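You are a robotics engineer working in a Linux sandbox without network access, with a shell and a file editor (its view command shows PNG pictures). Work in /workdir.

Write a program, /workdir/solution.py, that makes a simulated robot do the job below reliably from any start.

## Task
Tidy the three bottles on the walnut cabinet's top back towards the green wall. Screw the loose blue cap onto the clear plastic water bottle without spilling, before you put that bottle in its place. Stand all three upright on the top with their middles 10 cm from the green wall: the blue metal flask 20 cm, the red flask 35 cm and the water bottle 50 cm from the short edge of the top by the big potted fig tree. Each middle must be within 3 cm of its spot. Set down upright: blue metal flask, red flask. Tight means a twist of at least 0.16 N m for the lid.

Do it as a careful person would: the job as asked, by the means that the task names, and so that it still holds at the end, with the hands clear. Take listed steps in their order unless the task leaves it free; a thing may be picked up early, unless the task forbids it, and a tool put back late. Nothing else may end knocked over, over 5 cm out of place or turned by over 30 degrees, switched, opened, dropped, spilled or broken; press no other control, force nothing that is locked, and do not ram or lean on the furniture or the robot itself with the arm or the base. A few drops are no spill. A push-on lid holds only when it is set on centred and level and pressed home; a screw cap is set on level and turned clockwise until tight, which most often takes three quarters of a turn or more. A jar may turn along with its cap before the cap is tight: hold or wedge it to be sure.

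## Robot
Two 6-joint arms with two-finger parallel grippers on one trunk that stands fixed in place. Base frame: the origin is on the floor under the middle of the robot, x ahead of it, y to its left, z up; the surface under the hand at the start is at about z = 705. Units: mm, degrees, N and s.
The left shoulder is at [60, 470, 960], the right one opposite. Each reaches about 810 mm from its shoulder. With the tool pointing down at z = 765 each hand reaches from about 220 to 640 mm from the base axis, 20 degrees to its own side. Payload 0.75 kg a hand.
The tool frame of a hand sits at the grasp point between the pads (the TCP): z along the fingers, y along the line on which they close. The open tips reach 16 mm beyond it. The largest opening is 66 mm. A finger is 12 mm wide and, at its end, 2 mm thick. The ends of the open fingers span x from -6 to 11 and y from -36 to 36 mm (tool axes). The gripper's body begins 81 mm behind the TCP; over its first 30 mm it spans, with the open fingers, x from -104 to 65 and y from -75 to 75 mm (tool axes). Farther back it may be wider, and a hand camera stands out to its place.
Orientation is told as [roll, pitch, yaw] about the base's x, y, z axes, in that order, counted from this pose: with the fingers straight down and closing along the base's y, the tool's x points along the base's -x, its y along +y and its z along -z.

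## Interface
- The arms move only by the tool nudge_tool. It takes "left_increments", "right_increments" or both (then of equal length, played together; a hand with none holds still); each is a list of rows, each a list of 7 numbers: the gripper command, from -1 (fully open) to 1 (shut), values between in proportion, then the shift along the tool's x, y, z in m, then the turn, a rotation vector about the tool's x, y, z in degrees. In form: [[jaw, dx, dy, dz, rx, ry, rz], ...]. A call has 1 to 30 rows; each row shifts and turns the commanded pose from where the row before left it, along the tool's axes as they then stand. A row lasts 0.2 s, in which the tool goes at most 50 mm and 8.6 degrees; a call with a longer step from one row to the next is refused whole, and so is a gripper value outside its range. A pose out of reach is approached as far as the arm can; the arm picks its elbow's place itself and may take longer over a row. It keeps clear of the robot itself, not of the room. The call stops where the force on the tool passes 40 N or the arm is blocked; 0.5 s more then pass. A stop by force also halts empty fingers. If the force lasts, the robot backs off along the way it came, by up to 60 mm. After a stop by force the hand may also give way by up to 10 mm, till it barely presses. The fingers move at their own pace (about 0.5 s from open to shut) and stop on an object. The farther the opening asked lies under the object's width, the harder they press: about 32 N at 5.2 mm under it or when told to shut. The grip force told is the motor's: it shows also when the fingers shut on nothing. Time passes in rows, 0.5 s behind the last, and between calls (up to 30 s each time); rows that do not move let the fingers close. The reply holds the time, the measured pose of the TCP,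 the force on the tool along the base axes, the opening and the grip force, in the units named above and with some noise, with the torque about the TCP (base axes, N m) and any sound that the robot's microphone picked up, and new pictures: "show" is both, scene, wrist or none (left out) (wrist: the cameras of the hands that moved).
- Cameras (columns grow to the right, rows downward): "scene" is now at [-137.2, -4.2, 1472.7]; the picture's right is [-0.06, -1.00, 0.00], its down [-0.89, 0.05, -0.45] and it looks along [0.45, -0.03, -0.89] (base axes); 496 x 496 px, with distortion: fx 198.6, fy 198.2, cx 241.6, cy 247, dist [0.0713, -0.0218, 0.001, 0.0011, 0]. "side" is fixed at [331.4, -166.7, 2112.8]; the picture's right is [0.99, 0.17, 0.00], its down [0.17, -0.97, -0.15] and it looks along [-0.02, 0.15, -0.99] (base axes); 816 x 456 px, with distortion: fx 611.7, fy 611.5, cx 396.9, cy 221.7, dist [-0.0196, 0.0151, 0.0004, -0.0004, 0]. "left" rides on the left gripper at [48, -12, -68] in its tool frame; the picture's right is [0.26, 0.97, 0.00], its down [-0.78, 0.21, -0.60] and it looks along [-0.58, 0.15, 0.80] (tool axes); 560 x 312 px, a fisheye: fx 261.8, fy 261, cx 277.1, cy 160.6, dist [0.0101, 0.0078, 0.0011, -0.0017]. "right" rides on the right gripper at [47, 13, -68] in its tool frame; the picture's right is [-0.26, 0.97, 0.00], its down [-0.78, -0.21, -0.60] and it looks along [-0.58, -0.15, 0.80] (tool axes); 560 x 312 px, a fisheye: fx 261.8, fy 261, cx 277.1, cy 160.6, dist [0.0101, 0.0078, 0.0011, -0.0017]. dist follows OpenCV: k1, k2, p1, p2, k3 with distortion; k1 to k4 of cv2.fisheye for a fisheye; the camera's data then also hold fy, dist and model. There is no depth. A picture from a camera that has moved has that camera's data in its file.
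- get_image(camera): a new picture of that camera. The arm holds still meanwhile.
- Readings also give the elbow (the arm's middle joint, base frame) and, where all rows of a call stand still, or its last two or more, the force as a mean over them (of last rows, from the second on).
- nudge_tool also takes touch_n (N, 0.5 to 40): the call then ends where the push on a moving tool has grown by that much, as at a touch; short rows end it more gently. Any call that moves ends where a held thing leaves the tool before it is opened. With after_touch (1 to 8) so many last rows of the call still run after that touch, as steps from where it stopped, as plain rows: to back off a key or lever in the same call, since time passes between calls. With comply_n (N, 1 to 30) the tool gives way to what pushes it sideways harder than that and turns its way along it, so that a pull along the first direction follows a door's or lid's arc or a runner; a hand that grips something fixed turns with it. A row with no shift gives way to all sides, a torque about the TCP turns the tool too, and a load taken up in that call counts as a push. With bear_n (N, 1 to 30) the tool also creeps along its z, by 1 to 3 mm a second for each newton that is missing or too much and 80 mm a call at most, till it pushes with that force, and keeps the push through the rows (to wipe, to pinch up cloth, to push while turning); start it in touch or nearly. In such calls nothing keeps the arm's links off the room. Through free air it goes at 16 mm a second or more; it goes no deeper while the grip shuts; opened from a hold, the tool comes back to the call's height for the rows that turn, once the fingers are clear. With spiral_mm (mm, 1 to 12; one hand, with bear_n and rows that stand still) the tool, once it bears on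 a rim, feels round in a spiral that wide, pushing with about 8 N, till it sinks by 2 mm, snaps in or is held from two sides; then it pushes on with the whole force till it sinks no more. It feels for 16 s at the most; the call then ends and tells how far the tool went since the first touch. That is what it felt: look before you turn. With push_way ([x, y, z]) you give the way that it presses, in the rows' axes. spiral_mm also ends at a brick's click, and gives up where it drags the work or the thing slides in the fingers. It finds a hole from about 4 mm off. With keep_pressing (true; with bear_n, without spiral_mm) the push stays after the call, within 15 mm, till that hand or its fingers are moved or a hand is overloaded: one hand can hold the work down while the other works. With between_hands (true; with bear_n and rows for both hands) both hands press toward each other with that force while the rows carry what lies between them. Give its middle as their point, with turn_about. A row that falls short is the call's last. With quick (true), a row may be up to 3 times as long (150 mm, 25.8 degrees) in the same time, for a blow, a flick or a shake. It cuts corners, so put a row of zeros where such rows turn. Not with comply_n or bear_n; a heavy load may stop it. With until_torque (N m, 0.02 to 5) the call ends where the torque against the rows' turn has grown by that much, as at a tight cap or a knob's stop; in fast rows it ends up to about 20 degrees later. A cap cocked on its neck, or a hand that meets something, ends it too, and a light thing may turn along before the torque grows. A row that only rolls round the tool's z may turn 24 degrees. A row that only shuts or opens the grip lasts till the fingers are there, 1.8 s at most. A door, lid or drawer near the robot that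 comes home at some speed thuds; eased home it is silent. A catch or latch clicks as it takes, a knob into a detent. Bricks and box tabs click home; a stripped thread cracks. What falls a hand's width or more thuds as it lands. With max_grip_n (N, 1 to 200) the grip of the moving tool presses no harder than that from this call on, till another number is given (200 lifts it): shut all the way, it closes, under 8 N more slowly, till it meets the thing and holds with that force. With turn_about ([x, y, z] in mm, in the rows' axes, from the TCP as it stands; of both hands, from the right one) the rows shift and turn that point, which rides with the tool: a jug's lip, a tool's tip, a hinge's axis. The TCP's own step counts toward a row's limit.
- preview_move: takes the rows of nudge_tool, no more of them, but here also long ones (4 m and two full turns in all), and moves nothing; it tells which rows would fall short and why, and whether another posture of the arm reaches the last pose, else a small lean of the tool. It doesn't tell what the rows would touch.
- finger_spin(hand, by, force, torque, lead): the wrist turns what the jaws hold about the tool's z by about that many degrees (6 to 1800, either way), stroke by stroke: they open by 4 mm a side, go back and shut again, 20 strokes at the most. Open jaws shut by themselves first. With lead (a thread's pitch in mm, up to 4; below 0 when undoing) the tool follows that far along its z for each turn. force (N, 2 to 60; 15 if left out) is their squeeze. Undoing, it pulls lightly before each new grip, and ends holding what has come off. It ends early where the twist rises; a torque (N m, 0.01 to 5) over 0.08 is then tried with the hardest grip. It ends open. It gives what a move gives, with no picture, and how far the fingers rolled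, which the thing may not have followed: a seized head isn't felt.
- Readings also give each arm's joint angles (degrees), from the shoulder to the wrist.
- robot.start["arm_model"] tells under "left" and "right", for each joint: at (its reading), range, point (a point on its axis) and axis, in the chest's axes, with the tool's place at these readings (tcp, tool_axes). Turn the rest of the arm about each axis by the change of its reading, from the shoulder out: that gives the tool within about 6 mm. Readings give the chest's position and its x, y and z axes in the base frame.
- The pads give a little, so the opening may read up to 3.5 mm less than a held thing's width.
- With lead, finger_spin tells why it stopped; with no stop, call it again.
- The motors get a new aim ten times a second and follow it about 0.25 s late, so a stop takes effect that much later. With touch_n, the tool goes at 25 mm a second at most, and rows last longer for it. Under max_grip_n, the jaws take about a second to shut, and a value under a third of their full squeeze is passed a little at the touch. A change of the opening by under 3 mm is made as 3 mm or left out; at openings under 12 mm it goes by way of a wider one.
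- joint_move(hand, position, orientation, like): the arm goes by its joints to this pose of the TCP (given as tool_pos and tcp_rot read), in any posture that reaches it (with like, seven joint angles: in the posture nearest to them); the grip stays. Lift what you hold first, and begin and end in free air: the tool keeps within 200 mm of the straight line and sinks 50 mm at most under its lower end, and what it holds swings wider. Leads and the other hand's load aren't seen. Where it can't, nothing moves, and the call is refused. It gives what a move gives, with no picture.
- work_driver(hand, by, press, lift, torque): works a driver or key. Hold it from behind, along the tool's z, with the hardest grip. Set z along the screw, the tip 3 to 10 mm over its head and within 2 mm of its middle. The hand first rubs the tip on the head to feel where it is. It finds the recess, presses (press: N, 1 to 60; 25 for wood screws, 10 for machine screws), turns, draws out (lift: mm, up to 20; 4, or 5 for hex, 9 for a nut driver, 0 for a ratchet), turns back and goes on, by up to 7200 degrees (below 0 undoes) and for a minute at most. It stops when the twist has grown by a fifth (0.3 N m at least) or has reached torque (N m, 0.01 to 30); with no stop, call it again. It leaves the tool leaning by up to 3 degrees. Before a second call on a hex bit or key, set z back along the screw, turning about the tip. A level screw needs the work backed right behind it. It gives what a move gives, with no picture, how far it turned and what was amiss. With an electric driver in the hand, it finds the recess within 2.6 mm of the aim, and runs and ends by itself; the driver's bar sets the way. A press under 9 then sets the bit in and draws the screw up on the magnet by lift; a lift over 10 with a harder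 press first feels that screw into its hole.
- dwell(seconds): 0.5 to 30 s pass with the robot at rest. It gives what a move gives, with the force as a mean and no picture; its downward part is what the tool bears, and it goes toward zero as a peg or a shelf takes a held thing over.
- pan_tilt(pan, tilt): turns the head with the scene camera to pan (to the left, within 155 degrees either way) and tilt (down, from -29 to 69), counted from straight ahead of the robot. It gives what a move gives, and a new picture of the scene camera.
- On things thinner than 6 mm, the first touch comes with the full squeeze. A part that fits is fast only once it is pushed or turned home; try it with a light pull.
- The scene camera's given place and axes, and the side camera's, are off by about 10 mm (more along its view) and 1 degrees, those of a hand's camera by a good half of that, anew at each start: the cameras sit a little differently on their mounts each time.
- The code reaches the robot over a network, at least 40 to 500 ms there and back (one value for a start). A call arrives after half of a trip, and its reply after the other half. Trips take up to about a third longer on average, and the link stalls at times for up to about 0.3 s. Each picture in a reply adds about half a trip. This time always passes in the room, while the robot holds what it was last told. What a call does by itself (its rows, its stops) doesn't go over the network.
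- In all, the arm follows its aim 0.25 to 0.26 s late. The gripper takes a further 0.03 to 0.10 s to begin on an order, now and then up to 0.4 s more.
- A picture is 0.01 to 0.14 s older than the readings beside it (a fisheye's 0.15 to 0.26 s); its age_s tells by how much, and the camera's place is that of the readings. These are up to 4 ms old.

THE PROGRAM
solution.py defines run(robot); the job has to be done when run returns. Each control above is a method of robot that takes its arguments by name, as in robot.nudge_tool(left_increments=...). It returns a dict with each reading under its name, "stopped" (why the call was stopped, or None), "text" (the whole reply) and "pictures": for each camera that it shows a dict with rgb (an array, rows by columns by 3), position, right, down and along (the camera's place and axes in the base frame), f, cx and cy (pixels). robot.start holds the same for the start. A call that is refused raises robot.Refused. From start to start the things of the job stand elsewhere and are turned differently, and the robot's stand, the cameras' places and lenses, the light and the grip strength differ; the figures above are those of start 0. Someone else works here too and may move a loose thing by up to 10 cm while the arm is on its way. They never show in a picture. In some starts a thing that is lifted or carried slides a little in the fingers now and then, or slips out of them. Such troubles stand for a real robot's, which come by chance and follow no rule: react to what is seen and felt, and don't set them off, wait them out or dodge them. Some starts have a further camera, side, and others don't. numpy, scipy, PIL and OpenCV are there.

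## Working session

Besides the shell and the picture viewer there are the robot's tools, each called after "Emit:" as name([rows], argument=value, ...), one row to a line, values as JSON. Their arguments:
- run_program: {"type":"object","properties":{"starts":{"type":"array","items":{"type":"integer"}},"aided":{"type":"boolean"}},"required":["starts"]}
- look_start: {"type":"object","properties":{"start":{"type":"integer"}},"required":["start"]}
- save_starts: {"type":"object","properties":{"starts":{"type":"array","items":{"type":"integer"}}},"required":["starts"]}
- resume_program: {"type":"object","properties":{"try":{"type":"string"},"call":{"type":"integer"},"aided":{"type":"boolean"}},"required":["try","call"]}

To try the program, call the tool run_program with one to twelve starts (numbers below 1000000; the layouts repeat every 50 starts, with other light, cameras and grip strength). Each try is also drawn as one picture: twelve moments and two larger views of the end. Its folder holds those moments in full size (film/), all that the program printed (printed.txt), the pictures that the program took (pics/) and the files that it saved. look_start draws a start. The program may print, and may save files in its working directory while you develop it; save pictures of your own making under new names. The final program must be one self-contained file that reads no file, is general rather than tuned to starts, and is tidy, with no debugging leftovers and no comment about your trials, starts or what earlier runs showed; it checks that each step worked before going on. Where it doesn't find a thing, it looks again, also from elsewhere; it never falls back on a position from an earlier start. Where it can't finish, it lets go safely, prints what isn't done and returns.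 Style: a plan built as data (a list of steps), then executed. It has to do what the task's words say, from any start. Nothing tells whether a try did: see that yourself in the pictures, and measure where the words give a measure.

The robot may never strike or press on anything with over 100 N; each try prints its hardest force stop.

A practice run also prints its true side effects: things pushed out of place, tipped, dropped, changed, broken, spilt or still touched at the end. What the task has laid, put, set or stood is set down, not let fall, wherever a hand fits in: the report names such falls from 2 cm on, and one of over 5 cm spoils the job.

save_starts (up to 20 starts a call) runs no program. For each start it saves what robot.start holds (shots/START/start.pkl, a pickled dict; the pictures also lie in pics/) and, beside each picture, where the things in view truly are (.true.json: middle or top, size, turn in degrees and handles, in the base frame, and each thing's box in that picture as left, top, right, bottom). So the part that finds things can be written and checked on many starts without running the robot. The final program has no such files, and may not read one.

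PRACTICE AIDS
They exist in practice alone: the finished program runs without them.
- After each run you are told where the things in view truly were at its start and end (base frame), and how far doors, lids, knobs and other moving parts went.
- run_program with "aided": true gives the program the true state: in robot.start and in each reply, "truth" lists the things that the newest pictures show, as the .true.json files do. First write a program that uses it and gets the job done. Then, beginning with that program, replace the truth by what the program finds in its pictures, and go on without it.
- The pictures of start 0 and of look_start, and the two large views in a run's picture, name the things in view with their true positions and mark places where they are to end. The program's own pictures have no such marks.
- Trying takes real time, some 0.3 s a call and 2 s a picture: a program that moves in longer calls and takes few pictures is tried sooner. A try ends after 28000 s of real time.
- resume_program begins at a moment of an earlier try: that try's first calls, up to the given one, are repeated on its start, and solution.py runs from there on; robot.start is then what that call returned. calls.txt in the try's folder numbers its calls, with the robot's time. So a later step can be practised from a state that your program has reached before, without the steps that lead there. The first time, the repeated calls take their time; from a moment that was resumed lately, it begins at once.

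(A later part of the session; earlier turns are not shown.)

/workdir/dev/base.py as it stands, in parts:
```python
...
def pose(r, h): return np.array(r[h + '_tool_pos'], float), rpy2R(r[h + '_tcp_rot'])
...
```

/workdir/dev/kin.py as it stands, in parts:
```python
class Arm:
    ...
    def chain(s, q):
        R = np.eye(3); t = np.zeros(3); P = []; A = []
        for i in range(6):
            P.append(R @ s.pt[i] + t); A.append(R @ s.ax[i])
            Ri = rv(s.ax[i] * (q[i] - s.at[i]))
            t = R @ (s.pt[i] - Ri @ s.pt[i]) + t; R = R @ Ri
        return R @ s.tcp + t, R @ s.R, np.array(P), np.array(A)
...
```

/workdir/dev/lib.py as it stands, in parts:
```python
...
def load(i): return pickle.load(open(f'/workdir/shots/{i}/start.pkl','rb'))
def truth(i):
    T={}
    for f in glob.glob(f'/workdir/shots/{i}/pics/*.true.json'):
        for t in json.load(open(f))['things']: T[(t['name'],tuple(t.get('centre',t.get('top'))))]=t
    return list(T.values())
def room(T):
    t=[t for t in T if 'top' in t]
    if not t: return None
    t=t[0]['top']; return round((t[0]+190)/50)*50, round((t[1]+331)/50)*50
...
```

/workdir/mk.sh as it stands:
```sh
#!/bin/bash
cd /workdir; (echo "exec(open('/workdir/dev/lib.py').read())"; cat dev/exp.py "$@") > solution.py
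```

```bash
cd /workdir/dev; cat lib.py exp.py; cat mk.sh mont.py
```

```text
for f in ('base','kin','cam','vis','fing'): exec(open(f'/workdir/dev/{f}.py').read())
import json, glob
from PIL import Image
def load(i): return pickle.load(open(f'/workdir/shots/{i}/start.pkl','rb'))
def truth(i):
    T={}
    for f in glob.glob(f'/workdir/shots/{i}/pics/*.true.json'):
        for t in json.load(open(f))['things']: T[(t['name'],tuple(t.get('centre',t.get('top'))))]=t
    return list(T.values())
def room(T):
    t=[t for t in T if 'top' in t]
    if not t: return None
    t=t[0]['top']; return round((t[0]+190)/50)*50, round((t[1]+331)/50)*50
def cyl_outline(cam,c,r,z0,z1,n=14):
    v=cam.p[:2]-c[:2]; d=np.linalg.norm(v); a0=np.arctan2(v[1],v[0]); P=[];N=[]
    da=np.arccos(min(1,r/d))
    if d>r:
        for sg in (-1,1):
            e=np.array([np.cos(a0+sg*da),np.sin(a0+sg*da),0])
            for z in np.linspace(z0,z1,n): P.append(np.array([c[0],c[1],z])+r*e); N.append(e)
    return np.array(P).reshape(-1,3),np.array(N).reshape(-1,3)
def top_outline(cam,c,r,z,n=40,far=True):
    P=ring([c[0],c[1],z],r,n); N=(P-[c[0],c[1],z])/r
    k=np.sum((cam.p-P)*N,1)<0 if far else np.ones(n,bool)
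    return P[k],N[k]
def true_pose(cam,T,RF=33.,x0=np.zeros(6)):
    wx,ey=room(T); c=np.array([wx,ey,705.]); L=room_lines(cam,wx,ey)
    img=cv2.GaussianBlur(cam.rgb.astype(np.float32),(0,0),.8)
    def res(x,obs):
        k=cam.moved(x); o=[x[:3]/6,x[3:]/2]
        for uv,D in L:
            if len(uv): o.append(line_res(k,uv,c,D)*min(1,np.sqrt(40/len(uv))))
        if obs is not None: o.append(np.sum((k.proj(obs[0])-obs[1])*obs[2],1))
        return np.concatenate(o)
    x,fun,cov=solve(lambda x:res(x,None),x0,6)
    obs=None
    for reach in (12,8,6,4,2.5,2):
        k=cam.moved(x); P=[];N=[]
        for t in T:
            if t['name']=='flask cap':
                for p,n in (cyl_outline(k,np.array(t['centre']),RF,770,915),top_outline(k,t['centre'],RF,926)): P.append(p);N.append(n)
            if t['name']=='lid' and t['centre'][2]<720:
                p,n=top_outline(k,t['centre'],16,717.5,24);P.append(p);N.append(n)
                p,n=top_outline(k,t['centre'],16,705.5,24,False);kk=np.sum((k.p-p)*n,1)>0;P.append(p[kk]);N.append(n[kk])
        if not P: break
        P=np.vstack(P);N=np.vstack(N); uv=k.proj(P)
        T3=np.cross(N,P-k.p); T3/=np.linalg.norm(T3,axis=1)[:,None]
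        side=np.abs(np.sum(N*(P-k.p),1))<1e-3*np.linalg.norm(P-k.p,axis=1)
        tan=np.where(side[:,None],[0,0,1.],np.cross([0,0,1.],N))
        t2=k.proj(P+.1*tan)-uv; t2/=np.linalg.norm(t2,axis=1)[:,None]; n2=t2[:,::-1]*[1,-1]
        e,st=snap(img,uv,n2,reach); ok=st>3
        obs=(P[ok],e[ok],n2[ok])
        x,fun,cov=solve(lambda x:res(x,obs),x,6,.7)
    k=cam.moved(x)
    inl=np.abs(fun[-len(obs[0]):])<1 if obs is not None and len(obs[0]) else np.zeros(0,bool)
    cov=cov*.25
    info=dict(n=[len(u) for u,_ in L],inl=(int(inl.sum()),len(inl)),sd=np.sqrt(np.diag(cov)),L=L,obs=obs)
    return k,x,info
def overlay(k,T,info,scale=1):
    wx,ey=room(T); s=np.linspace(0,1,40)[:,None]; c=np.array([wx,ey,705.])
    cur=[c+s*[0,-900,0],c+s*[-380,0,0],c+s*[0,0,500]]
    for t in T:
        if t['name']=='flask cap': cur+=[ring([*t['centre'][:2],926],33,24),ring([*t['centre'][:2],705],33,12)]
        if t['name']=='lid': cur+=[ring([*t['centre'][:2],t['foot_top_z'][1]],16,10)]
        if t['name']=='water bottle': cur+=[ring([*t['centre'][:2],918],14,10)]
    return draw(k,cur,[u[::4] for u,_ in info['L']],scale)
class Exp(Dev):
    """aided helper: keeps the map from true finger pose to readings"""
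    def __init__(s, robot, st):
        Dev.__init__(s, robot); s.T = truth(st); s.mount = {}; s.err = {h: (np.zeros(3), np.eye(3)) for h in ('left', 'right')}; s.x0 = {h: np.zeros(6) for h in s.err}
        s.arm = {h: Arm(load(st), h) for h in s.err}
        if os.path.exists('/workdir/dev/state%d.pkl' % st): s.mount, s.err, s.x0 = pickle.load(open('/workdir/dev/state%d.pkl' % st, 'rb'))
        s.st = st
    def keep(s): pickle.dump((s.mount, s.err, s.x0), open('state%d.pkl' % s.st, 'wb'))
    def shot(s, h, show='wrist'):
        r = s.move(h, *s.cmd[h], n=2, show=show)
        for t in r.get('truth', []):
            if 'centre' in t and t['name'] in ('lid', 'flask cap', 'water bottle', 'vacuum flask'):
                same = [u for u in s.T if u['name'] == t['name']]
                min(same, key=lambda u: np.linalg.norm(np.subtract(u['centre'], t['centre']))).update(t)
        return r
    def fingers(s, h):
        r = s.shot(h); c, x, n, e = fit_mount(in_tool(r['pictures'][h], r, h), r[h + '_opening']); s.mount[h] = (c.p, c.R); print('mount', h, x, n, round(e, 2))
    def locate(s, h):
        r = s.shot(h); k, x, info = true_pose(Cam(r['pictures'][h]), s.T, x0=s.x0[h]); s.x0[h] = x
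        mp, mR = s.mount[h]; R = k.R @ mR.T; p = k.p - R @ mp; pr, Rr = pose(r, h)
        s.err[h] = (p - pr, R @ Rr.T); print('locate', h, 'dp', p - pr, 'dR', logR(R @ Rr.T), info['n'], info['inl'], 'sd', info['sd'].round(2).tolist())
        return k
    def true(s, h):
        p, R = pose(s.last, h); return p + s.err[h][0], s.err[h][1] @ R
    def go(s, h, p, R, fine=0, **k):
        pt, Rt = np.asarray(p, float) - s.err[h][0], s.err[h][1].T @ R
        off = getattr(s, 'off', {}).get(h, np.zeros(3))
        r = s.move(h, pt + off, Rt, hold=1, **k)
        for i in range(8 if fine else 0):
            pr, Rr = pose(r, h); e = pt - pr
            if np.abs(e).max() < fine: break
            r = s.move(h, s.cmd[h][0] + .7 * e, rv(.5 * logR(Rt @ Rr.T)) @ s.cmd[h][1], n=1, hold=2)
        return r
    def shift(s, h, v, **k): return s.move(h, s.cmd[h][0] + v, s.cmd[h][1], **k)
    def tell(s, h, tag=''):
        r = s.last; p, R = s.true(h)
        print(tag, '#%d' % (len(s.log) - 1), h, 'true', p, 'lag', pose(r, h)[0] - s.cmd[h][0], 'F', r[h + '_force'], 'M', r[h + '_moment'], 'open', r[h + '_opening'], r[h + '_finger_force'], 'q', q6(r, h))
    def things(s, r, *names):
        for t in r['truth']:
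            if t['name'] in names: print('    ', t['name'], t['centre'], 'yaw', t['yaw'], 'tilt', t['tilt'])
def azim(h, p): return np.degrees(np.arctan2(p[1] - (470 if h == 'left' else -470), p[0] - 60))
def horiz(az): return np.array([np.cos(np.radians(az)), np.sin(np.radians(az)), 0])
BAND = np.array([[-.17, -1.1, -.4, -.15, -.2, -.2], [.2, .7, .4, .1, .15, .2]])
def glide(s, h, p, R, step=5., fine=.6, tries=4, relax=True, quiet=False, **k):
    """to a true pose, with the joints' slack taken up"""
    arm = s.arm[h]; pt, Rt = np.asarray(p, float) - s.err[h][0], s.err[h][1].T @ R
    if not hasattr(s, 'band'): s.band = {a: BAND.copy() for a in ('left', 'right')}
    band = s.band[h]
    for it in range(tries):
        qm = arm.ik(*pose(s.last, h), q6(s.last, h))[0]; qt = arm.ik(pt, Rt, qm)[0]; e = qt - qm
        go = np.abs(e) > [.04, .05, .06, .2, .12, .3]; up = (e > 0).astype(int)
        slack = np.where(go, band[up, range(6)], band.mean(0))
        a = arm.fk(qm + slack); b = arm.fk(np.where(go, qt, qm) + slack)
        rows = s.rows(h, *a) + s.rows(h, *b, frm=a, step=step) + [[s.jaw[h], 0, 0, 0, 0, 0, 0]]
        for i in range(0, len(rows), 30): r = s.call('nudge_tool', **{h + '_increments': rows[i:i + 30]}, **k)
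        s.cmd[h] = b
        qn = arm.ik(*pose(r, h), q6(r, h))[0]; now = np.where(go, qt, qm) + slack - qn
        for j in np.nonzero(go)[0]: band[up[j], j] += .8 * (now[j] - band[up[j], j])
        err = pose(r, h)[0] - pt
        if not quiet: print('      glide', it, err, logR(pose(r, h)[1] @ Rt.T))
        if np.abs(err).max() < fine: break
    if relax: r = s.move(h, *arm.fk(qn + band.mean(0)), n=1)
    return r
Exp.glide = glide
def replay(s, run, call):
    """commanded poses after a call of an earlier try"""
    L = pickle.load(open('/workdir/runs/%s/log.pkl' % run, 'rb')); s.cmd = {h: pose(L[0][2], h) for h in ('left', 'right')}
    for n, k, r in L[1:call + 1]:
        for h in s.cmd:
            for row in k.get(h + '_increments', []):
                p, R = s.cmd[h]; s.cmd[h] = (p + R @ np.array(row[1:4]) * 1000, R @ rv(row[4:])); s.jaw[h] = row[0]
    s.log = L[:call + 1]
Exp.replay = replay
def extra(r): return [l for l in r['text'].split('\n') if not l.startswith(('left_', 'right_', 'chest', 'head', 't:')) and 'joints allow' not in l]
import sys
from PIL import Image, ImageDraw
def mont(files, cols=3, out='/tmp/m.png', scale=1.0, gamma=None):
    ims=[Image.open(f).convert('RGB') for f in files]
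    if gamma: ims=[i.point(lambda v:int(255*(v/255)**gamma)) for i in ims]
    ims=[i.resize((int(i.width*scale),int(i.height*scale)),Image.LANCZOS) for i in ims]
    w=max(i.width for i in ims);h=max(i.height for i in ims)
    W=Image.new('RGB',(w*cols,h*((len(ims)+cols-1)//cols)))
    for k,im in enumerate(ims):
        ImageDraw.Draw(im).text((3,3),files[k].split('/')[-1],fill=(255,255,0))
        W.paste(im,((k%cols)*w,(k//cols)*h))
    W.save(out)
if __name__=='__main__':
    mont(sys.argv[3:],int(sys.argv[1]),scale=float(sys.argv[2]),gamma=0.75)cat: mk.sh: No such file or directory
```

```bash
cd /workdir; cat mk.sh; for f in e4 e5 e6 e7 e8 e9; do echo "## $f"; cat dev/$f.py; done; cat dev/posefit.py
```

```text
#!/bin/bash
cd /workdir; (echo "exec(open('/workdir/dev/lib.py').read())"; cat dev/exp.py "$@") > solution.py
## e4
def run(robot):
    d = Exp(robot, 4); h = 'left'
    d.move('right', [300, -250, 1100], aim(25, 50)); d.fingers('right')
    d.move(h, [400, 150, 1100], aim(-35, 50)); d.fingers(h)
    f = np.array([412, 239, 0.]); az = azim(h, f); R = aim(az, 58); u = horiz(az)
    d.go(h, f + [0, 0, 1010] - 30 * u, aim(az, 80)); d.locate(h)
    d.go(h, f + [0, 0, 965] + 8 * u, R); d.locate(h)
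    d.go(h, f + [0, 0, 950] + 8 * u, R, fine=.6); d.tell(h); d.locate(h); d.tell(h); d.keep()
    for k in range(8):
        d.shift(h, [0, 0, -7], step=3, hold=1); d.tell(h)
        if k % 2: d.things(d.shot(h), 'flask cap')
    d.move(h, *d.cmd[h], jaw=1, n=4); d.tell(h, 'shut'); d.things(d.shot(h), 'flask cap')
    d.shift(h, [0, 0, 50], step=8, hold=1); d.tell(h, 'lift'); d.things(d.shot(h, 'both'), 'flask cap', 'vacuum flask')
    d.shift(h, [100, -80, 0], step=15, hold=1); d.tell(h, 'carry'); d.things(d.shot(h, 'both'), 'flask cap', 'vacuum flask')
    d.save()
## e5
def run(robot):
    d = Exp(robot, 4); h = 'right'; arm = d.arm[h]
    np.set_printoptions(precision=2)
    def qs():
        q = q6(d.last, h); return arm.ik(*d.cmd[h], q)[0], arm.ik(*pose(d.last, h), q)[0]
    def st(tag):
        c, m = qs(); print(tag, 't %.1f' % d.last['t'], 'cmd-meas', c - m, 'lag', pose(d.last, h)[0] - d.cmd[h][0])
    p = np.array([340, -150, 990.]); R = aim(50, 90)
    d.move(h, p, R, hold=1); st('arrive')
    for k in range(3): d.call('dwell', seconds=2); st('dwell')
    q0 = qs()[0]
    for j in range(6):
        for dq in (2, 0):
            q = q0.copy(); q[j] += dq; d.move(h, *arm.fk(q), n=4, hold=1); c, m = qs(); print('joint', j, dq, 'cmd-meas', c - m)
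    for v in ([0, 0, -20], [3, 0, -20], [3, 2, -20], [3, 2, -21], [3, 2, -10], [-30, 20, -10]):
        t0 = d.last['t']
        r = d.call('joint_move', hand=h, position=list(map(float, p + v)), orientation=list(map(float, R2rpy(R)))); d.cmd[h] = (p + v, R); st('jm %.1f' % (r['t'] - t0)); print('   F', r[h + '_force'])
        d.move(h, *d.cmd[h], n=2); st('  still'); print('   F', d.last[h + '_force'])
    for sp in (1, 3, 10):
        for s in (1, -1):
            d.shift(h, [0, 0, 20 * s], step=sp); st('z %d %d' % (s, sp)); d.move(h, *d.cmd[h], n=2); st('  still')
    d.save()
## e6
def run(robot):
    d = Exp(robot, 4); h = 'right'
    d.move('left', [300, 330, 1100], aim(-30, 80))
    c = np.array([350, -191, 0.]); b = np.array([331, -58, 0.]); R = aim(45, 90, -20)
    d.go(h, b + [20, 0, 1030], aim(45, 80)); d.locate(h)
    d.go(h, c + [0, -20, 1000], R, jaw=-.6); d.locate(h)
    d.go(h, c + [0, -10, 860], R); d.locate(h)
    d.glide(h, c + [0, 0, 770], R); d.shot(h)
    d.glide(h, c + [0, 0, 745], R); d.shot(h); d.tell(h)
    d.glide(h, c + [0, 0, 724], R); d.shot(h); d.tell(h)
    d.move(h, *d.cmd[h], jaw=1, n=4); d.tell(h, 'shut'); d.things(d.shot(h), 'lid')
    d.glide(h, c + [0, 0, 760], R, tries=1, relax=False); d.things(d.shot(h), 'lid'); d.tell(h)
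    d.go(h, c + [0, 0, 970], R); d.things(d.shot(h), 'lid'); d.tell(h)
    d.go(h, b + [0, 0, 975], R); d.locate(h); d.things(d.last, 'lid'); d.tell(h)
    d.glide(h, b + [0, 0, 950], R); d.things(d.shot(h), 'lid'); d.tell(h)
    print(d.band[h]); d.keep(); d.save()
## e7
def run(robot):
    d = Exp(robot, 4); h = 'right'; d.replay('008_start4', 36)
    b = np.array([333, -57, 0.]); R = aim(45, 90, -20)
    d.glide(h, b + [0, 0, 942], R, relax=False, quiet=True); d.things(d.shot(h), 'lid', 'water bottle'); d.tell(h)
    for k in range(9):
        d.shift(h, [0, 0, -3], step=1, hold=1, show='wrist'); d.tell(h); d.things(d.last, 'lid', 'water bottle'); print(extra(d.last))
    for k in range(8):
        r = d.move(h, d.cmd[h][0], d.cmd[h][1] @ rv([0, 0, 20]), turn=7, show='wrist'); d.tell(h, 'turn'); d.things(r, 'lid', 'water bottle'); print(extra(r))
    d.save()
## e8
def run(robot):
    d = Exp(robot, 4); h = 'right'; d.replay('009_start4', 58)
    def tl(r, tag):
        T = {t['name']: t for t in r['truth']}; b, l = T.get('water bottle'), T.get('lid')
        print(tag, '#%d' % (len(d.log) - 1), 'p', d.true(h)[0], 'Fz', r[h + '_force'][2], 'Mz', r[h + '_moment'][2], 'q7', q6(r, h)[5], 'cmd-q7 %.1f' % logR(pose(r, h)[1].T @ d.cmd[h][1])[2], 'B', b and (b['centre'], b['yaw'], b['tilt']), 'L', l and (l['centre'], l['yaw'], l['tilt']), extra(r))
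    r = d.move(h, *d.cmd[h], jaw=-.45, n=3, show='wrist'); tl(r, 'open')
    r = d.move(h, d.cmd[h][0], d.cmd[h][1] @ rv([0, 0, -170]), turn=20, n=9); r = d.move(h, d.cmd[h][0], d.cmd[h][1] @ rv([0, 0, -100]), turn=20, show='wrist'); tl(r, 'back')
    r = d.move(h, *d.cmd[h], jaw=1, n=4, show='wrist'); tl(r, 'shut')
    r = d.shift(h, [0, 0, -20], step=3, show='wrist'); tl(r, 'press')
    for k in range(13):
        r = d.move(h, d.cmd[h][0], d.cmd[h][1] @ rv([0, 0, 20]), turn=7, show='wrist'); tl(r, 'turn')
    d.save()
## e9
def run(robot):
    d = Exp(robot, 4); h = 'right'; d.replay('010_start4', 61)
    def tl(r, tag):
        T = {t['name']: t for t in r['truth']}; b, l = T.get('water bottle'), T.get('lid')
        print(tag, '#%d' % (len(d.log) - 1), 'p', d.true(h)[0], 'F', r[h + '_force'], 'Mz', r[h + '_moment'][2], 'q7', q6(r, h)[5], 'B', b and (b['centre'], b['yaw'], b['tilt']), 'L', l and (l['centre'][2], l['tilt']), 'rel', b and l and (b['yaw'] - l['yaw']) % 360, extra(r), r['stopped'])
    d.glide(h, [335.5, -55, 929], d.true(h)[1], quiet=True)
    r = d.move(h, *d.cmd[h], jaw=1, n=4, show='wrist'); tl(r, 'shut')
    r = d.call('nudge_tool', right_increments=[[1, 0, 0, 0, 0, 0, 0]] * 8, bear_n=28, keep_pressing=True, show='wrist'); tl(r, 'press')
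    for k in range(16):
        r = d.call('nudge_tool', right_increments=[[1, 0, 0, 0, 0, 0, 4]] * 3, bear_n=28, keep_pressing=True, show='wrist'); tl(r, 'turn')
    d.save()
exec(open('/workdir/dev/lib.py').read())
out={}
for st in (1,4,6):
    L=pickle.load(open(f'/workdir/runs/005_start{st}/log.pkl','rb')); T=truth(st); s0=L[0][2]
    for h in ('left','right'):
        rows=[]
        for i,(n,k,r) in enumerate(L):
            if n=='get_image' and k['camera']==h and k['tag']=='pose':
                rd=L[i-1][2]; cam=Cam(r['pictures'][h]); kk,x,info=true_pose(cam,T)
                good=info['sd'][3:].max()<.3 and info['sd'][:3].max()<2 and info['inl'][0]>.7*info['inl'][1] and info['inl'][0]>20
                rows.append(dict(q=q6(rd,h),cam=(cam.p,cam.R),true=(kk.p,kk.R),x=x,good=good,sd=info['sd'],pose=pose(rd,h),F=rd[h+'_force'],i=i))
        out[st,h]=(rows,{k:v for k,v in s0.items() if k!='pictures'})
        print(st,h,sum(r['good'] for r in rows),len(rows))
pickle.dump(out,open('/workdir/dev/poses.pkl','wb'))
for r in out[1,'right'][0]:
    if r['good']: print(r['q'],r['x'], r['sd'])
```

```bash
cd /workdir; python3 dev/mont.py 2 1.2 start0/pics/000_scene.png start0/pics/000_side.png start0/pics/000_left.png start0/pics/000_right.png
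```

```text
(no output)
```

View /tmp/m.png

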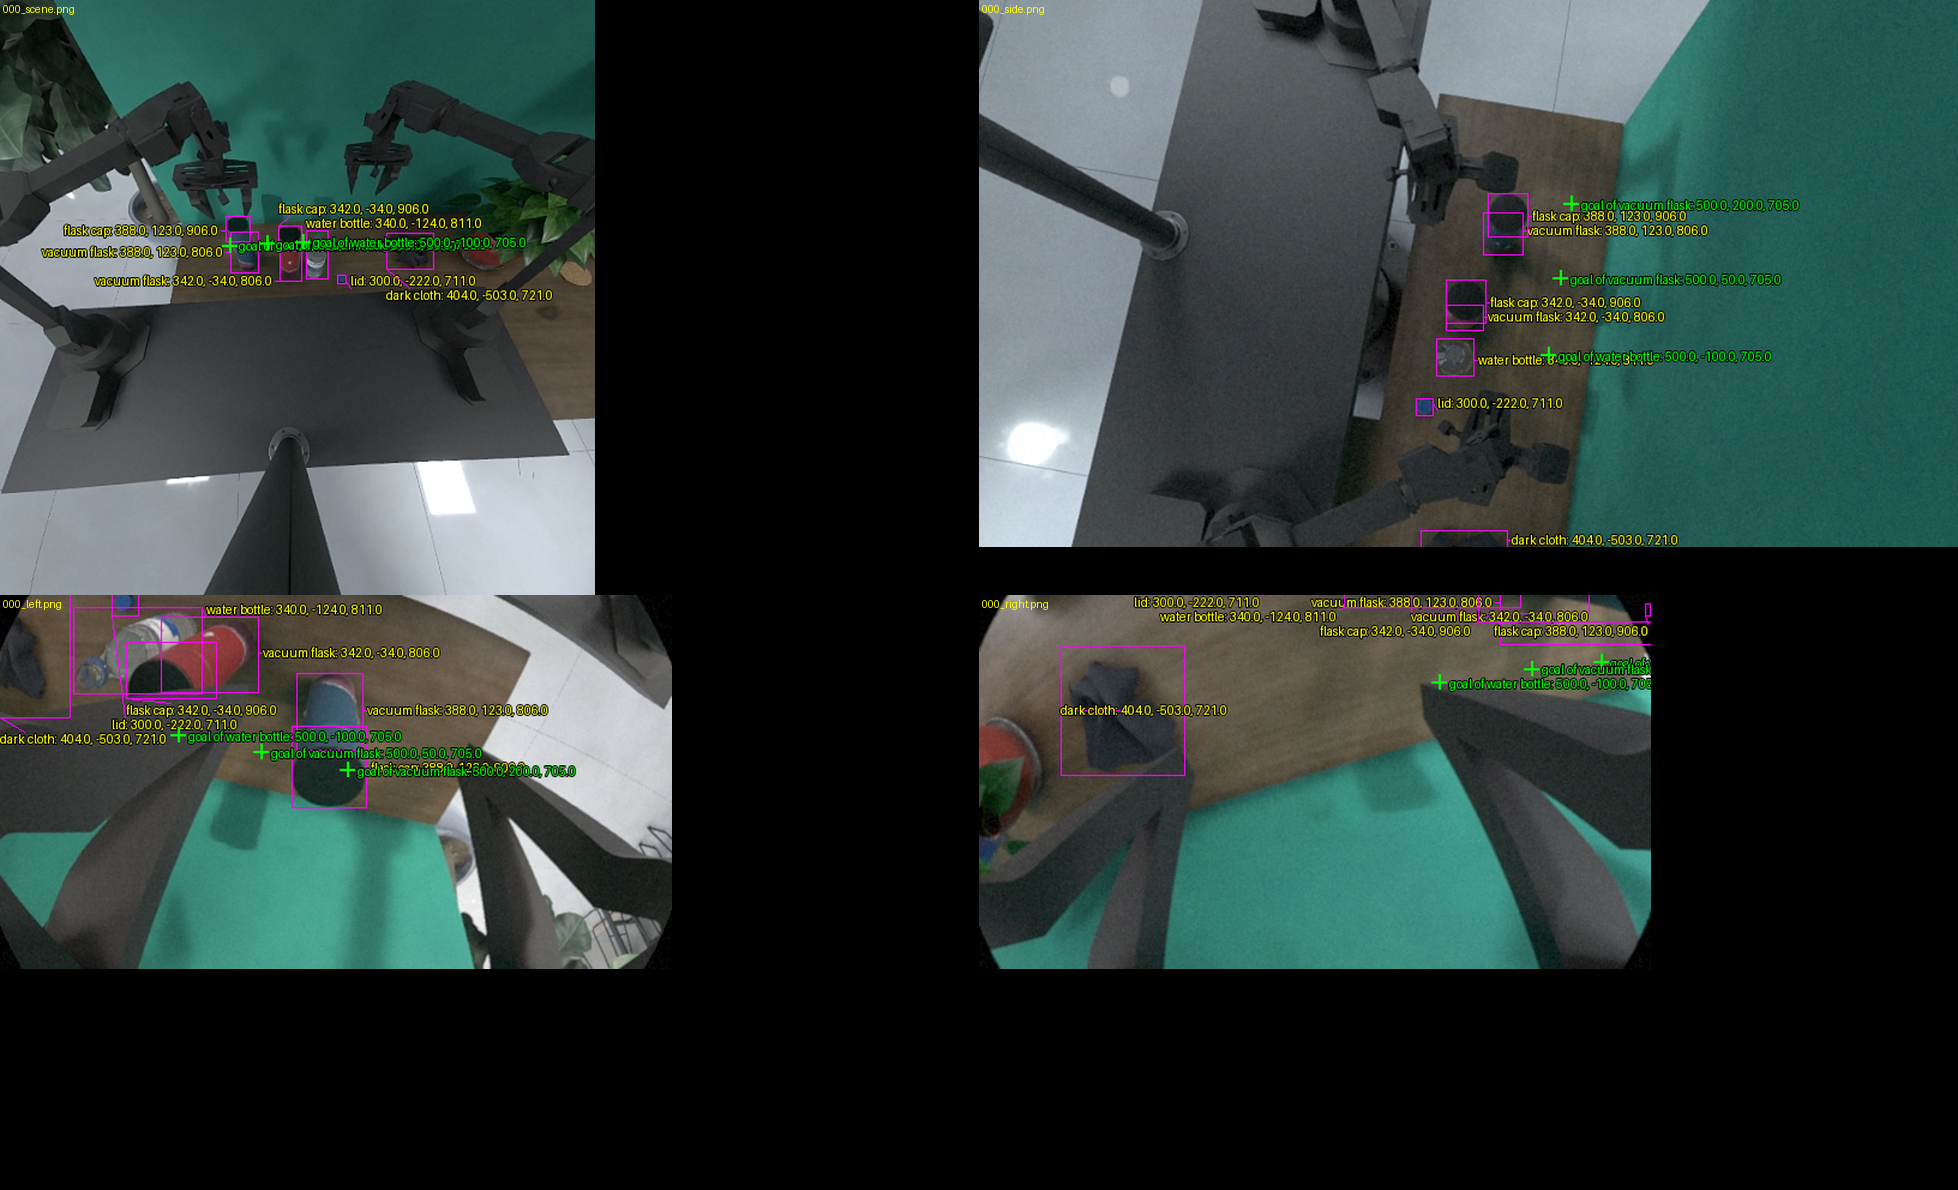

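```bash
cd /workdir; cat > /tmp/a.py <<'E'
exec(open('/workdir/dev/lib.py').read())
np.set_printoptions(precision=3)
s=load(0)
print([k for k in s])
for h in ('left','right'):
    a=Arm(s,h); p,R,P,A=a.chain(np.zeros(6)); print(h,p,'\n',R,'\n',np.c_[P,A,a.rng])
    print(a.fk(q6(s,h))[0]-pose(s,h)[0])
s=load(7);a=Arm(s,'left'); p,R,P,A=a.chain(np.zeros(6)); print(p,np.c_[P,A])
L={}
for i in range(40):
    T=truth(i); wx,ey=room(T)
    f=sorted({tuple(t['centre'][:2]) for t in T if t['name']=='vacuum flask'},key=lambda c:-c[1])
    b=[t['centre'][:2] for t in T if t['name']=='water bottle'][0]; c=[t['centre'][:2] for t in T if t['name']=='lid'][0]
    L[i]=dict(wx=wx,ey=ey,blue=f[0],red=f[1],bottle=b,cap=c)
    print(i,wx,ey,*[tuple(int(v) for v in x) for x in (f[0],f[1],b,c)], 'b-redgoal %d'%np.hypot(b[0]-wx+100,b[1]-ey+350),'red-bluegoal %d'%np.hypot(f[1][0]-wx+100,f[1][1]-ey+200))
pickle.dump(L,open('/workdir/dev/layouts.pkl','wb'))
E
python3 /tmp/a.py
```

```text
['stopped', 'text', 't', 'left_tool_pos', 'left_tcp_rot', 'left_force', 'left_moment', 'left_opening', 'left_finger_force', 'left_joint angles', 'left_elbow', 'right_tool_pos', 'right_tcp_rot', 'right_force', 'right_moment', 'right_opening', 'right_finger_force', 'right_joint angles', 'right_elbow', 'chest position', 'chest axes', 'head pan, tilt', 'pictures', 'arm_model']
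left [ 119.494  469.947 1759.782] 
 [[ 1.     0.001 -0.001]
 [-0.001  1.     0.   ]
 [ 0.001 -0.     1.   ]] 
 [[  60.1    470.     911.9      0.       0.      -1.    -175.     175.   ]
 [  60.1    470.     960.      -0.       1.       0.    -104.      70.   ]
 [ 119.581  469.989 1260.012   -0.       1.      -0.       2.     178.   ]
 [ 119.65   470.001 1460.09     0.       0.      -1.    -175.     175.   ]
 [ 119.624  469.988 1560.07     0.       1.       0.    -105.     126.   ]
 [ 119.615  469.966 1664.777    0.      -0.      -1.    -175.     175.   ]]
[ 0.511  0.193 -0.072]
right [ 119.553 -470.022 1759.766] 
 [[ 1.    -0.001 -0.001]
 [ 0.001  1.    -0.   ]
 [ 0.001  0.     1.   ]] 
 [[  60.1   -470.     912.       0.       0.       1.    -175.     175.   ]
 [  60.1   -470.     960.      -0.       1.       0.    -104.      70.   ]
 [ 119.621 -469.98  1260.023   -0.       1.      -0.       2.     178.   ]
 [ 119.64  -470.035 1460.054   -0.      -0.       1.    -175.     175.   ]
 [ 119.651 -469.994 1560.056    0.       1.       0.    -105.     126.   ]
 [ 119.655 -469.975 1664.762   -0.      -0.       1.    -175.     175.   ]]
[ 0.256 -0.014  0.51 ]
[ 119.607  469.899 1759.846] [[  60.1    469.9    911.9      0.       0.      -1.   ]
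 [  60.1    469.9    960.      -0.       1.       0.   ]
 [ 119.662  469.936 1259.965   -0.       1.       0.   ]
 [ 119.595  469.867 1459.966   -0.       0.      -1.   ]
 [ 119.607  469.911 1560.033   -0.       1.      -0.   ]
 [ 119.621  469.906 1664.84     0.      -0.      -1.   ]]
0 600 400 (388, 123) (342, -34) (340, -124) (300, -222) b-redgoal 236 red-bluegoal 282
1 600 400 (295, 269) (262, 71) (379, -59) (333, -180) b-redgoal 162 red-bluegoal 270
2 600 450 (279, 367) (290, 197) (385, -26) (300, -60) b-redgoal 170 red-bluegoal 216
3 600 450 (305, 357) (318, 219) (267, -29) (300, -157) b-redgoal 266 red-bluegoal 184
4 650 350 (412, 239) (330, 115) (331, -58) (350, -191) b-redgoal 226 red-bluegoal 222
5 600 400 (261, 238) (337, 88) (376, -102) (330, -180) b-redgoal 196 red-bluegoal 197
6 600 350 (291, 260) (363, 84) (323, -21) (300, -108) b-redgoal 178 red-bluegoal 152
7 650 400 (345, 263) (390, 54) (402, -55) (294, -180) b-redgoal 181 red-bluegoal 216
8 600 350 (339, 254) (255, 0) (321, -122) (300, -268) b-redgoal 216 red-bluegoal 287
9 600 450 (298, 261) (251, 152) (313, -4) (345, -130) b-redgoal 213 red-bluegoal 267
10 650 350 (375, 163) (324, -11) (336, -109) (309, -230) b-redgoal 240 red-bluegoal 277
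11 650 400 (418, 118) (305, 102) (384, -92) (310, -180) b-redgoal 218 red-bluegoal 263
12 600 400 (342, 225) (344, 73) (373, -82) (300, -114) b-redgoal 183 red-bluegoal 201
13 650 400 (366, 286) (374, 40) (368, -88) (350, -226) b-redgoal 228 red-bluegoal 237
14 650 350 (344, 234) (390, 31) (379, -153) (292, -230) b-redgoal 229 red-bluegoal 199
15 600 300 (385, 224) (274, 45) (326, -62) (300, -176) b-redgoal 174 red-bluegoal 232
16 550 400 (330, 289) (272, 162) (251, -97) (250, -222) b-redgoal 247 red-bluegoal 182
17 600 450 (293, 301) (388, 172) (327, 58) (331, -130) b-redgoal 178 red-bluegoal 136
18 600 350 (279, 270) (366, 120) (372, -39) (300, -128) b-redgoal 133 red-bluegoal 137
19 650 350 (393, 191) (335, 36) (352, -142) (350, -258) b-redgoal 243 red-bluegoal 243
20 650 400 (326, 133) (419, 20) (307, -111) (350, -223) b-redgoal 291 red-bluegoal 222
21 600 450 (376, 314) (329, 70) (297, -34) (331, -130) b-redgoal 243 red-bluegoal 248
22 600 350 (273, 270) (302, 81) (373, -61) (300, -142) b-redgoal 140 red-bluegoal 209
23 600 450 (290, 359) (315, 125) (273, 31) (300, -68) b-redgoal 237 red-bluegoal 223
24 600 450 (273, 292) (269, 200) (292, -9) (300, -82) b-redgoal 234 red-bluegoal 236
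25 650 350 (335, 221) (329, -12) (437, -62) (303, -230) b-redgoal 128 red-bluegoal 274
26 600 350 (313, 238) (371, 38) (372, -62) (300, -147) b-redgoal 142 red-bluegoal 170
27 600 350 (388, 107) (349, 2) (381, -153) (345, -230) b-redgoal 193 red-bluegoal 211
28 600 350 (308, 258) (255, 27) (304, -120) (300, -272) b-redgoal 229 red-bluegoal 274
29 600 350 (297, 130) (342, -52) (367, -179) (300, -277) b-redgoal 223 red-bluegoal 256
30 600 350 (368, 88) (324, -81) (278, -178) (300, -274) b-redgoal 284 red-bluegoal 290Traceback (most recent call last):
  File "/tmp/a.py", line 11, in <module>
    T=truth(i); wx,ey=room(T)
                ^^^^^
TypeError: cannot unpack non-iterable NoneType object
```

```bash
cd /workdir; cat > /tmp/a.py <<'E'
exec(open('/workdir/dev/lib.py').read())
L={}
for i in range(40):
    T=truth(i); rm=room(T)
    if rm is None: print(i,sorted({t['name'] for t in T})); rm=(None,None)
    wx,ey=rm
    f=sorted({tuple(t['centre'][:2]) for t in T if t['name']=='vacuum flask'},key=lambda c:-c[1])
    b=[t['centre'][:2] for t in T if t['name']=='water bottle'][0]; c=[t['centre'][:2] for t in T if t['name']=='lid'][0]
    L[i]=dict(wx=wx,ey=ey,blue=f[0],red=f[1],bottle=b,cap=c)
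    if i>30: print(i,wx,ey,*[tuple(int(v) for v in x) for x in (f[0],f[1],b,c)])
pickle.dump(L,open('/workdir/dev/layouts.pkl','wb'))
E
python3 /tmp/a.py
```

```text
31 ['flask cap', 'lid', 'vacuum flask', 'water bottle']
31 None None (260, 248) (387, 83) (373, -14) (300, -228)
32 600 400 (290, 260) (311, 72) (302, -115) (252, -180)
33 600 450 (360, 326) (270, 85) (278, -32) (331, -130)
34 650 350 (323, 174) (416, 24) (392, -80) (350, -202)
35 650 350 (414, 176) (371, 62) (332, -133) (319, -230)
36 650 400 (357, 222) (345, 111) (437, -33) (313, -180)
37 600 350 (286, 252) (366, 28) (270, -59) (300, -182)
38 600 400 (289, 226) (323, 75) (390, -109) (300, -116)
39 600 400 (374, 168) (386, -41) (272, -95) (331, -180)
```

```bash
mkdir -p /workdir/src; cd /workdir/src; cat > 10_head.py <<'E'
"""Cap the water bottle and stand it and the two flasks in a row by the green wall.

Lengths are in mm and angles in degrees, in the robot's base frame.
"""
from dataclasses import dataclass, field, replace
from itertools import product

import cv2
import numpy as np
from scipy import ndimage
from scipy.spatial.transform import Rotation

TABLE_Z = 705.0
TABLE_DEPTH = 380.0
FROM_WALL = 100.0
FROM_EDGE = {"blue flask": 200.0, "red flask": 350.0, "water bottle": 500.0}
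BLUE, RED, BOTTLE, CAP = "blue flask", "red flask", "water bottle", "cap"
RADIUS = {BLUE: 33.0, RED: 33.0, BOTTLE: 32.0, CAP: 16.0}
HEIGHT = {BLUE: 221.0, RED: 221.0, BOTTLE: 218.0, CAP: 13.0}
PLATE_FRONT, PLATE_TOP = 190.0, 833.0      # the robot's own base plate
UP = np.array([0.0, 0.0, 1.0])


class Trouble(Exception):
    """A step did not work."""


E
cat > 20_geom.py <<'E'
# ---------------------------------------------------------------- geometry

def unit(v):
    v = np.asarray(v, float)
    return v / (np.linalg.norm(v, axis=-1, keepdims=True) + 1e-12)


def turn(vector):
    """Rotation matrix of a rotation vector."""
    return cv2.Rodrigues(np.radians(np.asarray(vector, float)))[0]


def turn_vector(matrix):
    return Rotation.from_matrix(matrix).as_rotvec(degrees=True)


def about(axis, angle):
    """Rotation matrices about the y (1) or z (2) axis, for an array of angles."""
    angle = np.radians(angle)
    i, j = (axis + 1) % 3, (axis + 2) % 3
    matrix = np.zeros(np.shape(angle) + (3, 3))
    matrix[..., axis, axis] = 1
    matrix[..., i, i] = matrix[..., j, j] = np.cos(angle)
    matrix[..., j, i], matrix[..., i, j] = np.sin(angle), -np.sin(angle)
    return matrix


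def aim(heading, pitch, roll=0.0):
    """Tool axes with the fingers along a heading, pitched down; at roll 0 the camera is underneath."""
    return about(2, heading) @ about(1, 90.0 + np.asarray(pitch)) @ about(2, roll)


def level(heading):
    return about(2, heading)[..., 0]


def bearing(v):
    return np.degrees(np.arctan2(v[..., 1], v[..., 0]))


def at(xy, z):
    return np.array([xy[0], xy[1], z], float)


def apart(a, b):
    return np.linalg.norm(np.asarray(a)[..., :2] - np.asarray(b)[..., :2], axis=-1)


def wrap(angle):
    return (np.asarray(angle) + 180.0) % 360.0 - 180.0


def fit(residuals, x, plain, scale=1.0, rounds=12):
    """Gauss-Newton fit. The first `plain` residuals count in full, outliers among the rest hardly."""
    x = np.array(x, float)
    for _ in range(rounds):
        r = residuals(x)
        jacobian = np.stack([(residuals(x + step) - r) / 1e-3 for step in 1e-3 * np.eye(len(x))], 1)
        width = max(scale, 1.5 * np.median(np.abs(r[plain:]))) if len(r) > plain else scale
        weight = 1 / (1 + (r / width) ** 2)
        weight[:plain] = 1
        normal = jacobian.T @ (jacobian * weight[:, None])
        step = np.linalg.solve(normal, jacobian.T @ (weight * r))
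        x -= step
        if np.abs(step).max() < 0.005:
            break
    return x, residuals(x)[plain:], np.linalg.inv(normal)


class Links:
    """Kinematics of one arm: waist, shoulder, elbow and a roll-pitch-roll wrist."""

    JOINTS = [0, 1, 3, 4, 5, 6]

    def __init__(self, start, side):
        model = start["arm_model"][side]
        points = np.array(model["point"])[self.JOINTS] + start["chest position"]
        tcp = np.array(model["tcp"]) + start["chest position"]
        self.limits = np.array(model["range"], float)[self.JOINTS]
        self.sense = np.sign(model["axis"][0][2])
        self.shoulder = points[1]
        upper = points[2] - points[1]
        self.upper = np.linalg.norm(upper)
        self.fore = np.linalg.norm(points[4] - points[2])
        self.hand = np.linalg.norm(tcp - points[4])
        self.crank = np.degrees(np.arccos(upper[2] / self.upper))
        outward = upper @ level(self.sense * model["at"][0])
        self.crank = np.copysign(self.crank, outward) - model["at"][1]

    def joints(self, q):
        """Elbow, wrist, TCP and tool axes for joint angles (any number of sets)."""
        q = np.moveaxis(np.asarray(q, float), -1, 0)
        waist = about(2, self.sense * q[0])
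        elbow = self.shoulder + self.upper * (waist @ about(1, q[1] + self.crank))[..., 2]
        forearm = waist @ about(1, q[1] + q[2])
        wrist = elbow + self.fore * forearm[..., 2]
        axes = forearm @ about(2, self.sense * q[3]) @ about(1, q[4]) @ about(2, self.sense * q[5])
        return elbow, wrist, wrist + self.hand * axes[..., 2], axes

    def pose(self, q):
        return self.joints(q)[2:]

    def solve(self, tcp, axes, bend):
        """Joint angles for tool poses, with the wrist bent down (1) or up (-1); nan out of reach."""
        reach = tcp - self.hand * axes[..., 2] - self.shoulder
        span = np.linalg.norm(reach, axis=-1)
        slope = np.degrees(np.arccos(reach[..., 2] / span))
        with np.errstate(invalid="ignore"):
            rise, fall = (np.degrees(np.arccos((a * a + span * span - b * b) / (2 * a * span)))
                          for a, b in ((self.upper, self.fore), (self.fore, self.upper)))
        m = np.swapaxes(about(2, bearing(reach)) @ about(1, slope + fall), -1, -2) @ axes
        angles = [self.sense * bearing(reach), slope - rise - self.crank, rise + fall + self.crank,
                  self.sense * bearing(bend * m[..., 2]),
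                  bend * np.degrees(np.arccos(np.clip(m[..., 2, 2], -1, 1))),
                  self.sense * bearing(bend * m[..., 2, :] * [-1, 1, 0])]
        return np.stack(np.broadcast_arrays(*angles), -1)

    def within(self, q, margin=6.0):
        """Whether joint angles keep clear of the stops, of a stretched elbow and of a straight wrist."""
        inside = ((q > self.limits[:, 0] + margin) & (q < self.limits[:, 1] - margin)).all(-1)
        return inside & (q[..., 2] > self.crank + 3 * margin) & (np.abs(q[..., 4]) > 2 * margin)


E
cat > /tmp/a.py <<'E'
exec(open('/workdir/dev/lib.py').read())
oldaim=aim
for f in ('10_head','20_geom'): exec(open(f'/workdir/src/{f}.py').read())
np.set_printoptions(precision=2)
for st in (0,7,13):
  s=load(st)
  for h in ('left','right'):
    K=Links(s,h); a=Arm(s,h); print(K.upper,K.fore,K.hand,K.crank,K.shoulder)
    q=np.array([[30,10,80,20,50,-40.],[60,-20,100,-40,-50,100]])
    p,R=K.pose(q); print(np.abs(p[0]-a.fk(q[0])[0]).max(),np.abs(R[1]-a.fk(q[1])[1]).max(), K.solve(p[0],R[0],1), K.solve(p,R,-1)[1], K.solve(*pose(s,h),1)-q6(s,h))
print(np.abs(aim(30,50,20)-oldaim(30,50,20)).max())
E
python3 /tmp/a.py
```

```text
305.8511729583525 300.05804438474905 199.7126435656992 11.214121696507451 [ 60.1 470.  960. ]
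0.0934255621816078 0.0010123914103528087 [ 30.  10.  80.  20.  50. -40.] [ 60. -20. 100. -40. -50. 100.] [ 0.08 -0.02  0.02 -0.04 -0.03  0.08]
305.8697271715525 300.0334314705613 199.71001477141806 11.221031191435296 [  60.1 -470.   960. ]
0.0677693452098822 0.0009224915448109439 [ 30.  10.  80.  20.  50. -40.] [ 60. -20. 100. -40. -50. 100.] [ 0.03 -0.02  0.13 -0.03 -0.11  0.03]
305.8216637192336 300.06742575627896 199.81286244884245 11.230736813189854 [ 60.1 469.9 960. ]
0.03187619934897157 0.0007664386898298403 [ 30.  10.  80.  20.  50. -40.] [ 60. -20. 100. -40. -50. 100.] [ 0.05 -0.04  0.01 -0.01 -0.02  0.15]
305.8771321952657 300.0283319954968 199.82021919715737 11.221562066417341 [  60.1 -470.1  960. ]
0.08080811483387151 0.000931080817282437 [ 30.  10.  80.  20.  50. -40.] [ 60. -20. 100. -40. -50. 100.] [-0.03  0.02  0.06  0.03 -0.    0.07]
305.827042623768 300.00964984480083 199.7164239615761 11.233710711787447 [ 60.1 469.9 960.1]
0.06350602741434841 0.0007948493900119535 [ 30.  10.  80.  20.  50. -40.] [ 60. -20. 100. -40. -50. 100.] [ 0.   -0.08  0.12 -0.08 -0.12  0.09]
305.84782163683957 299.9515127483108 199.80873354285612 11.230227134353898 [  60.1 -470.1  960.1]
0.20608617549873998 0.0008931062048300742 [ 30.  10.  80.  20.  50. -40.] [ 60. -20. 100. -40. -50. 100.] [ 0.05  0.05  0.01 -0.06 -0.08  0.14]
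2.220446049250313e-16
```

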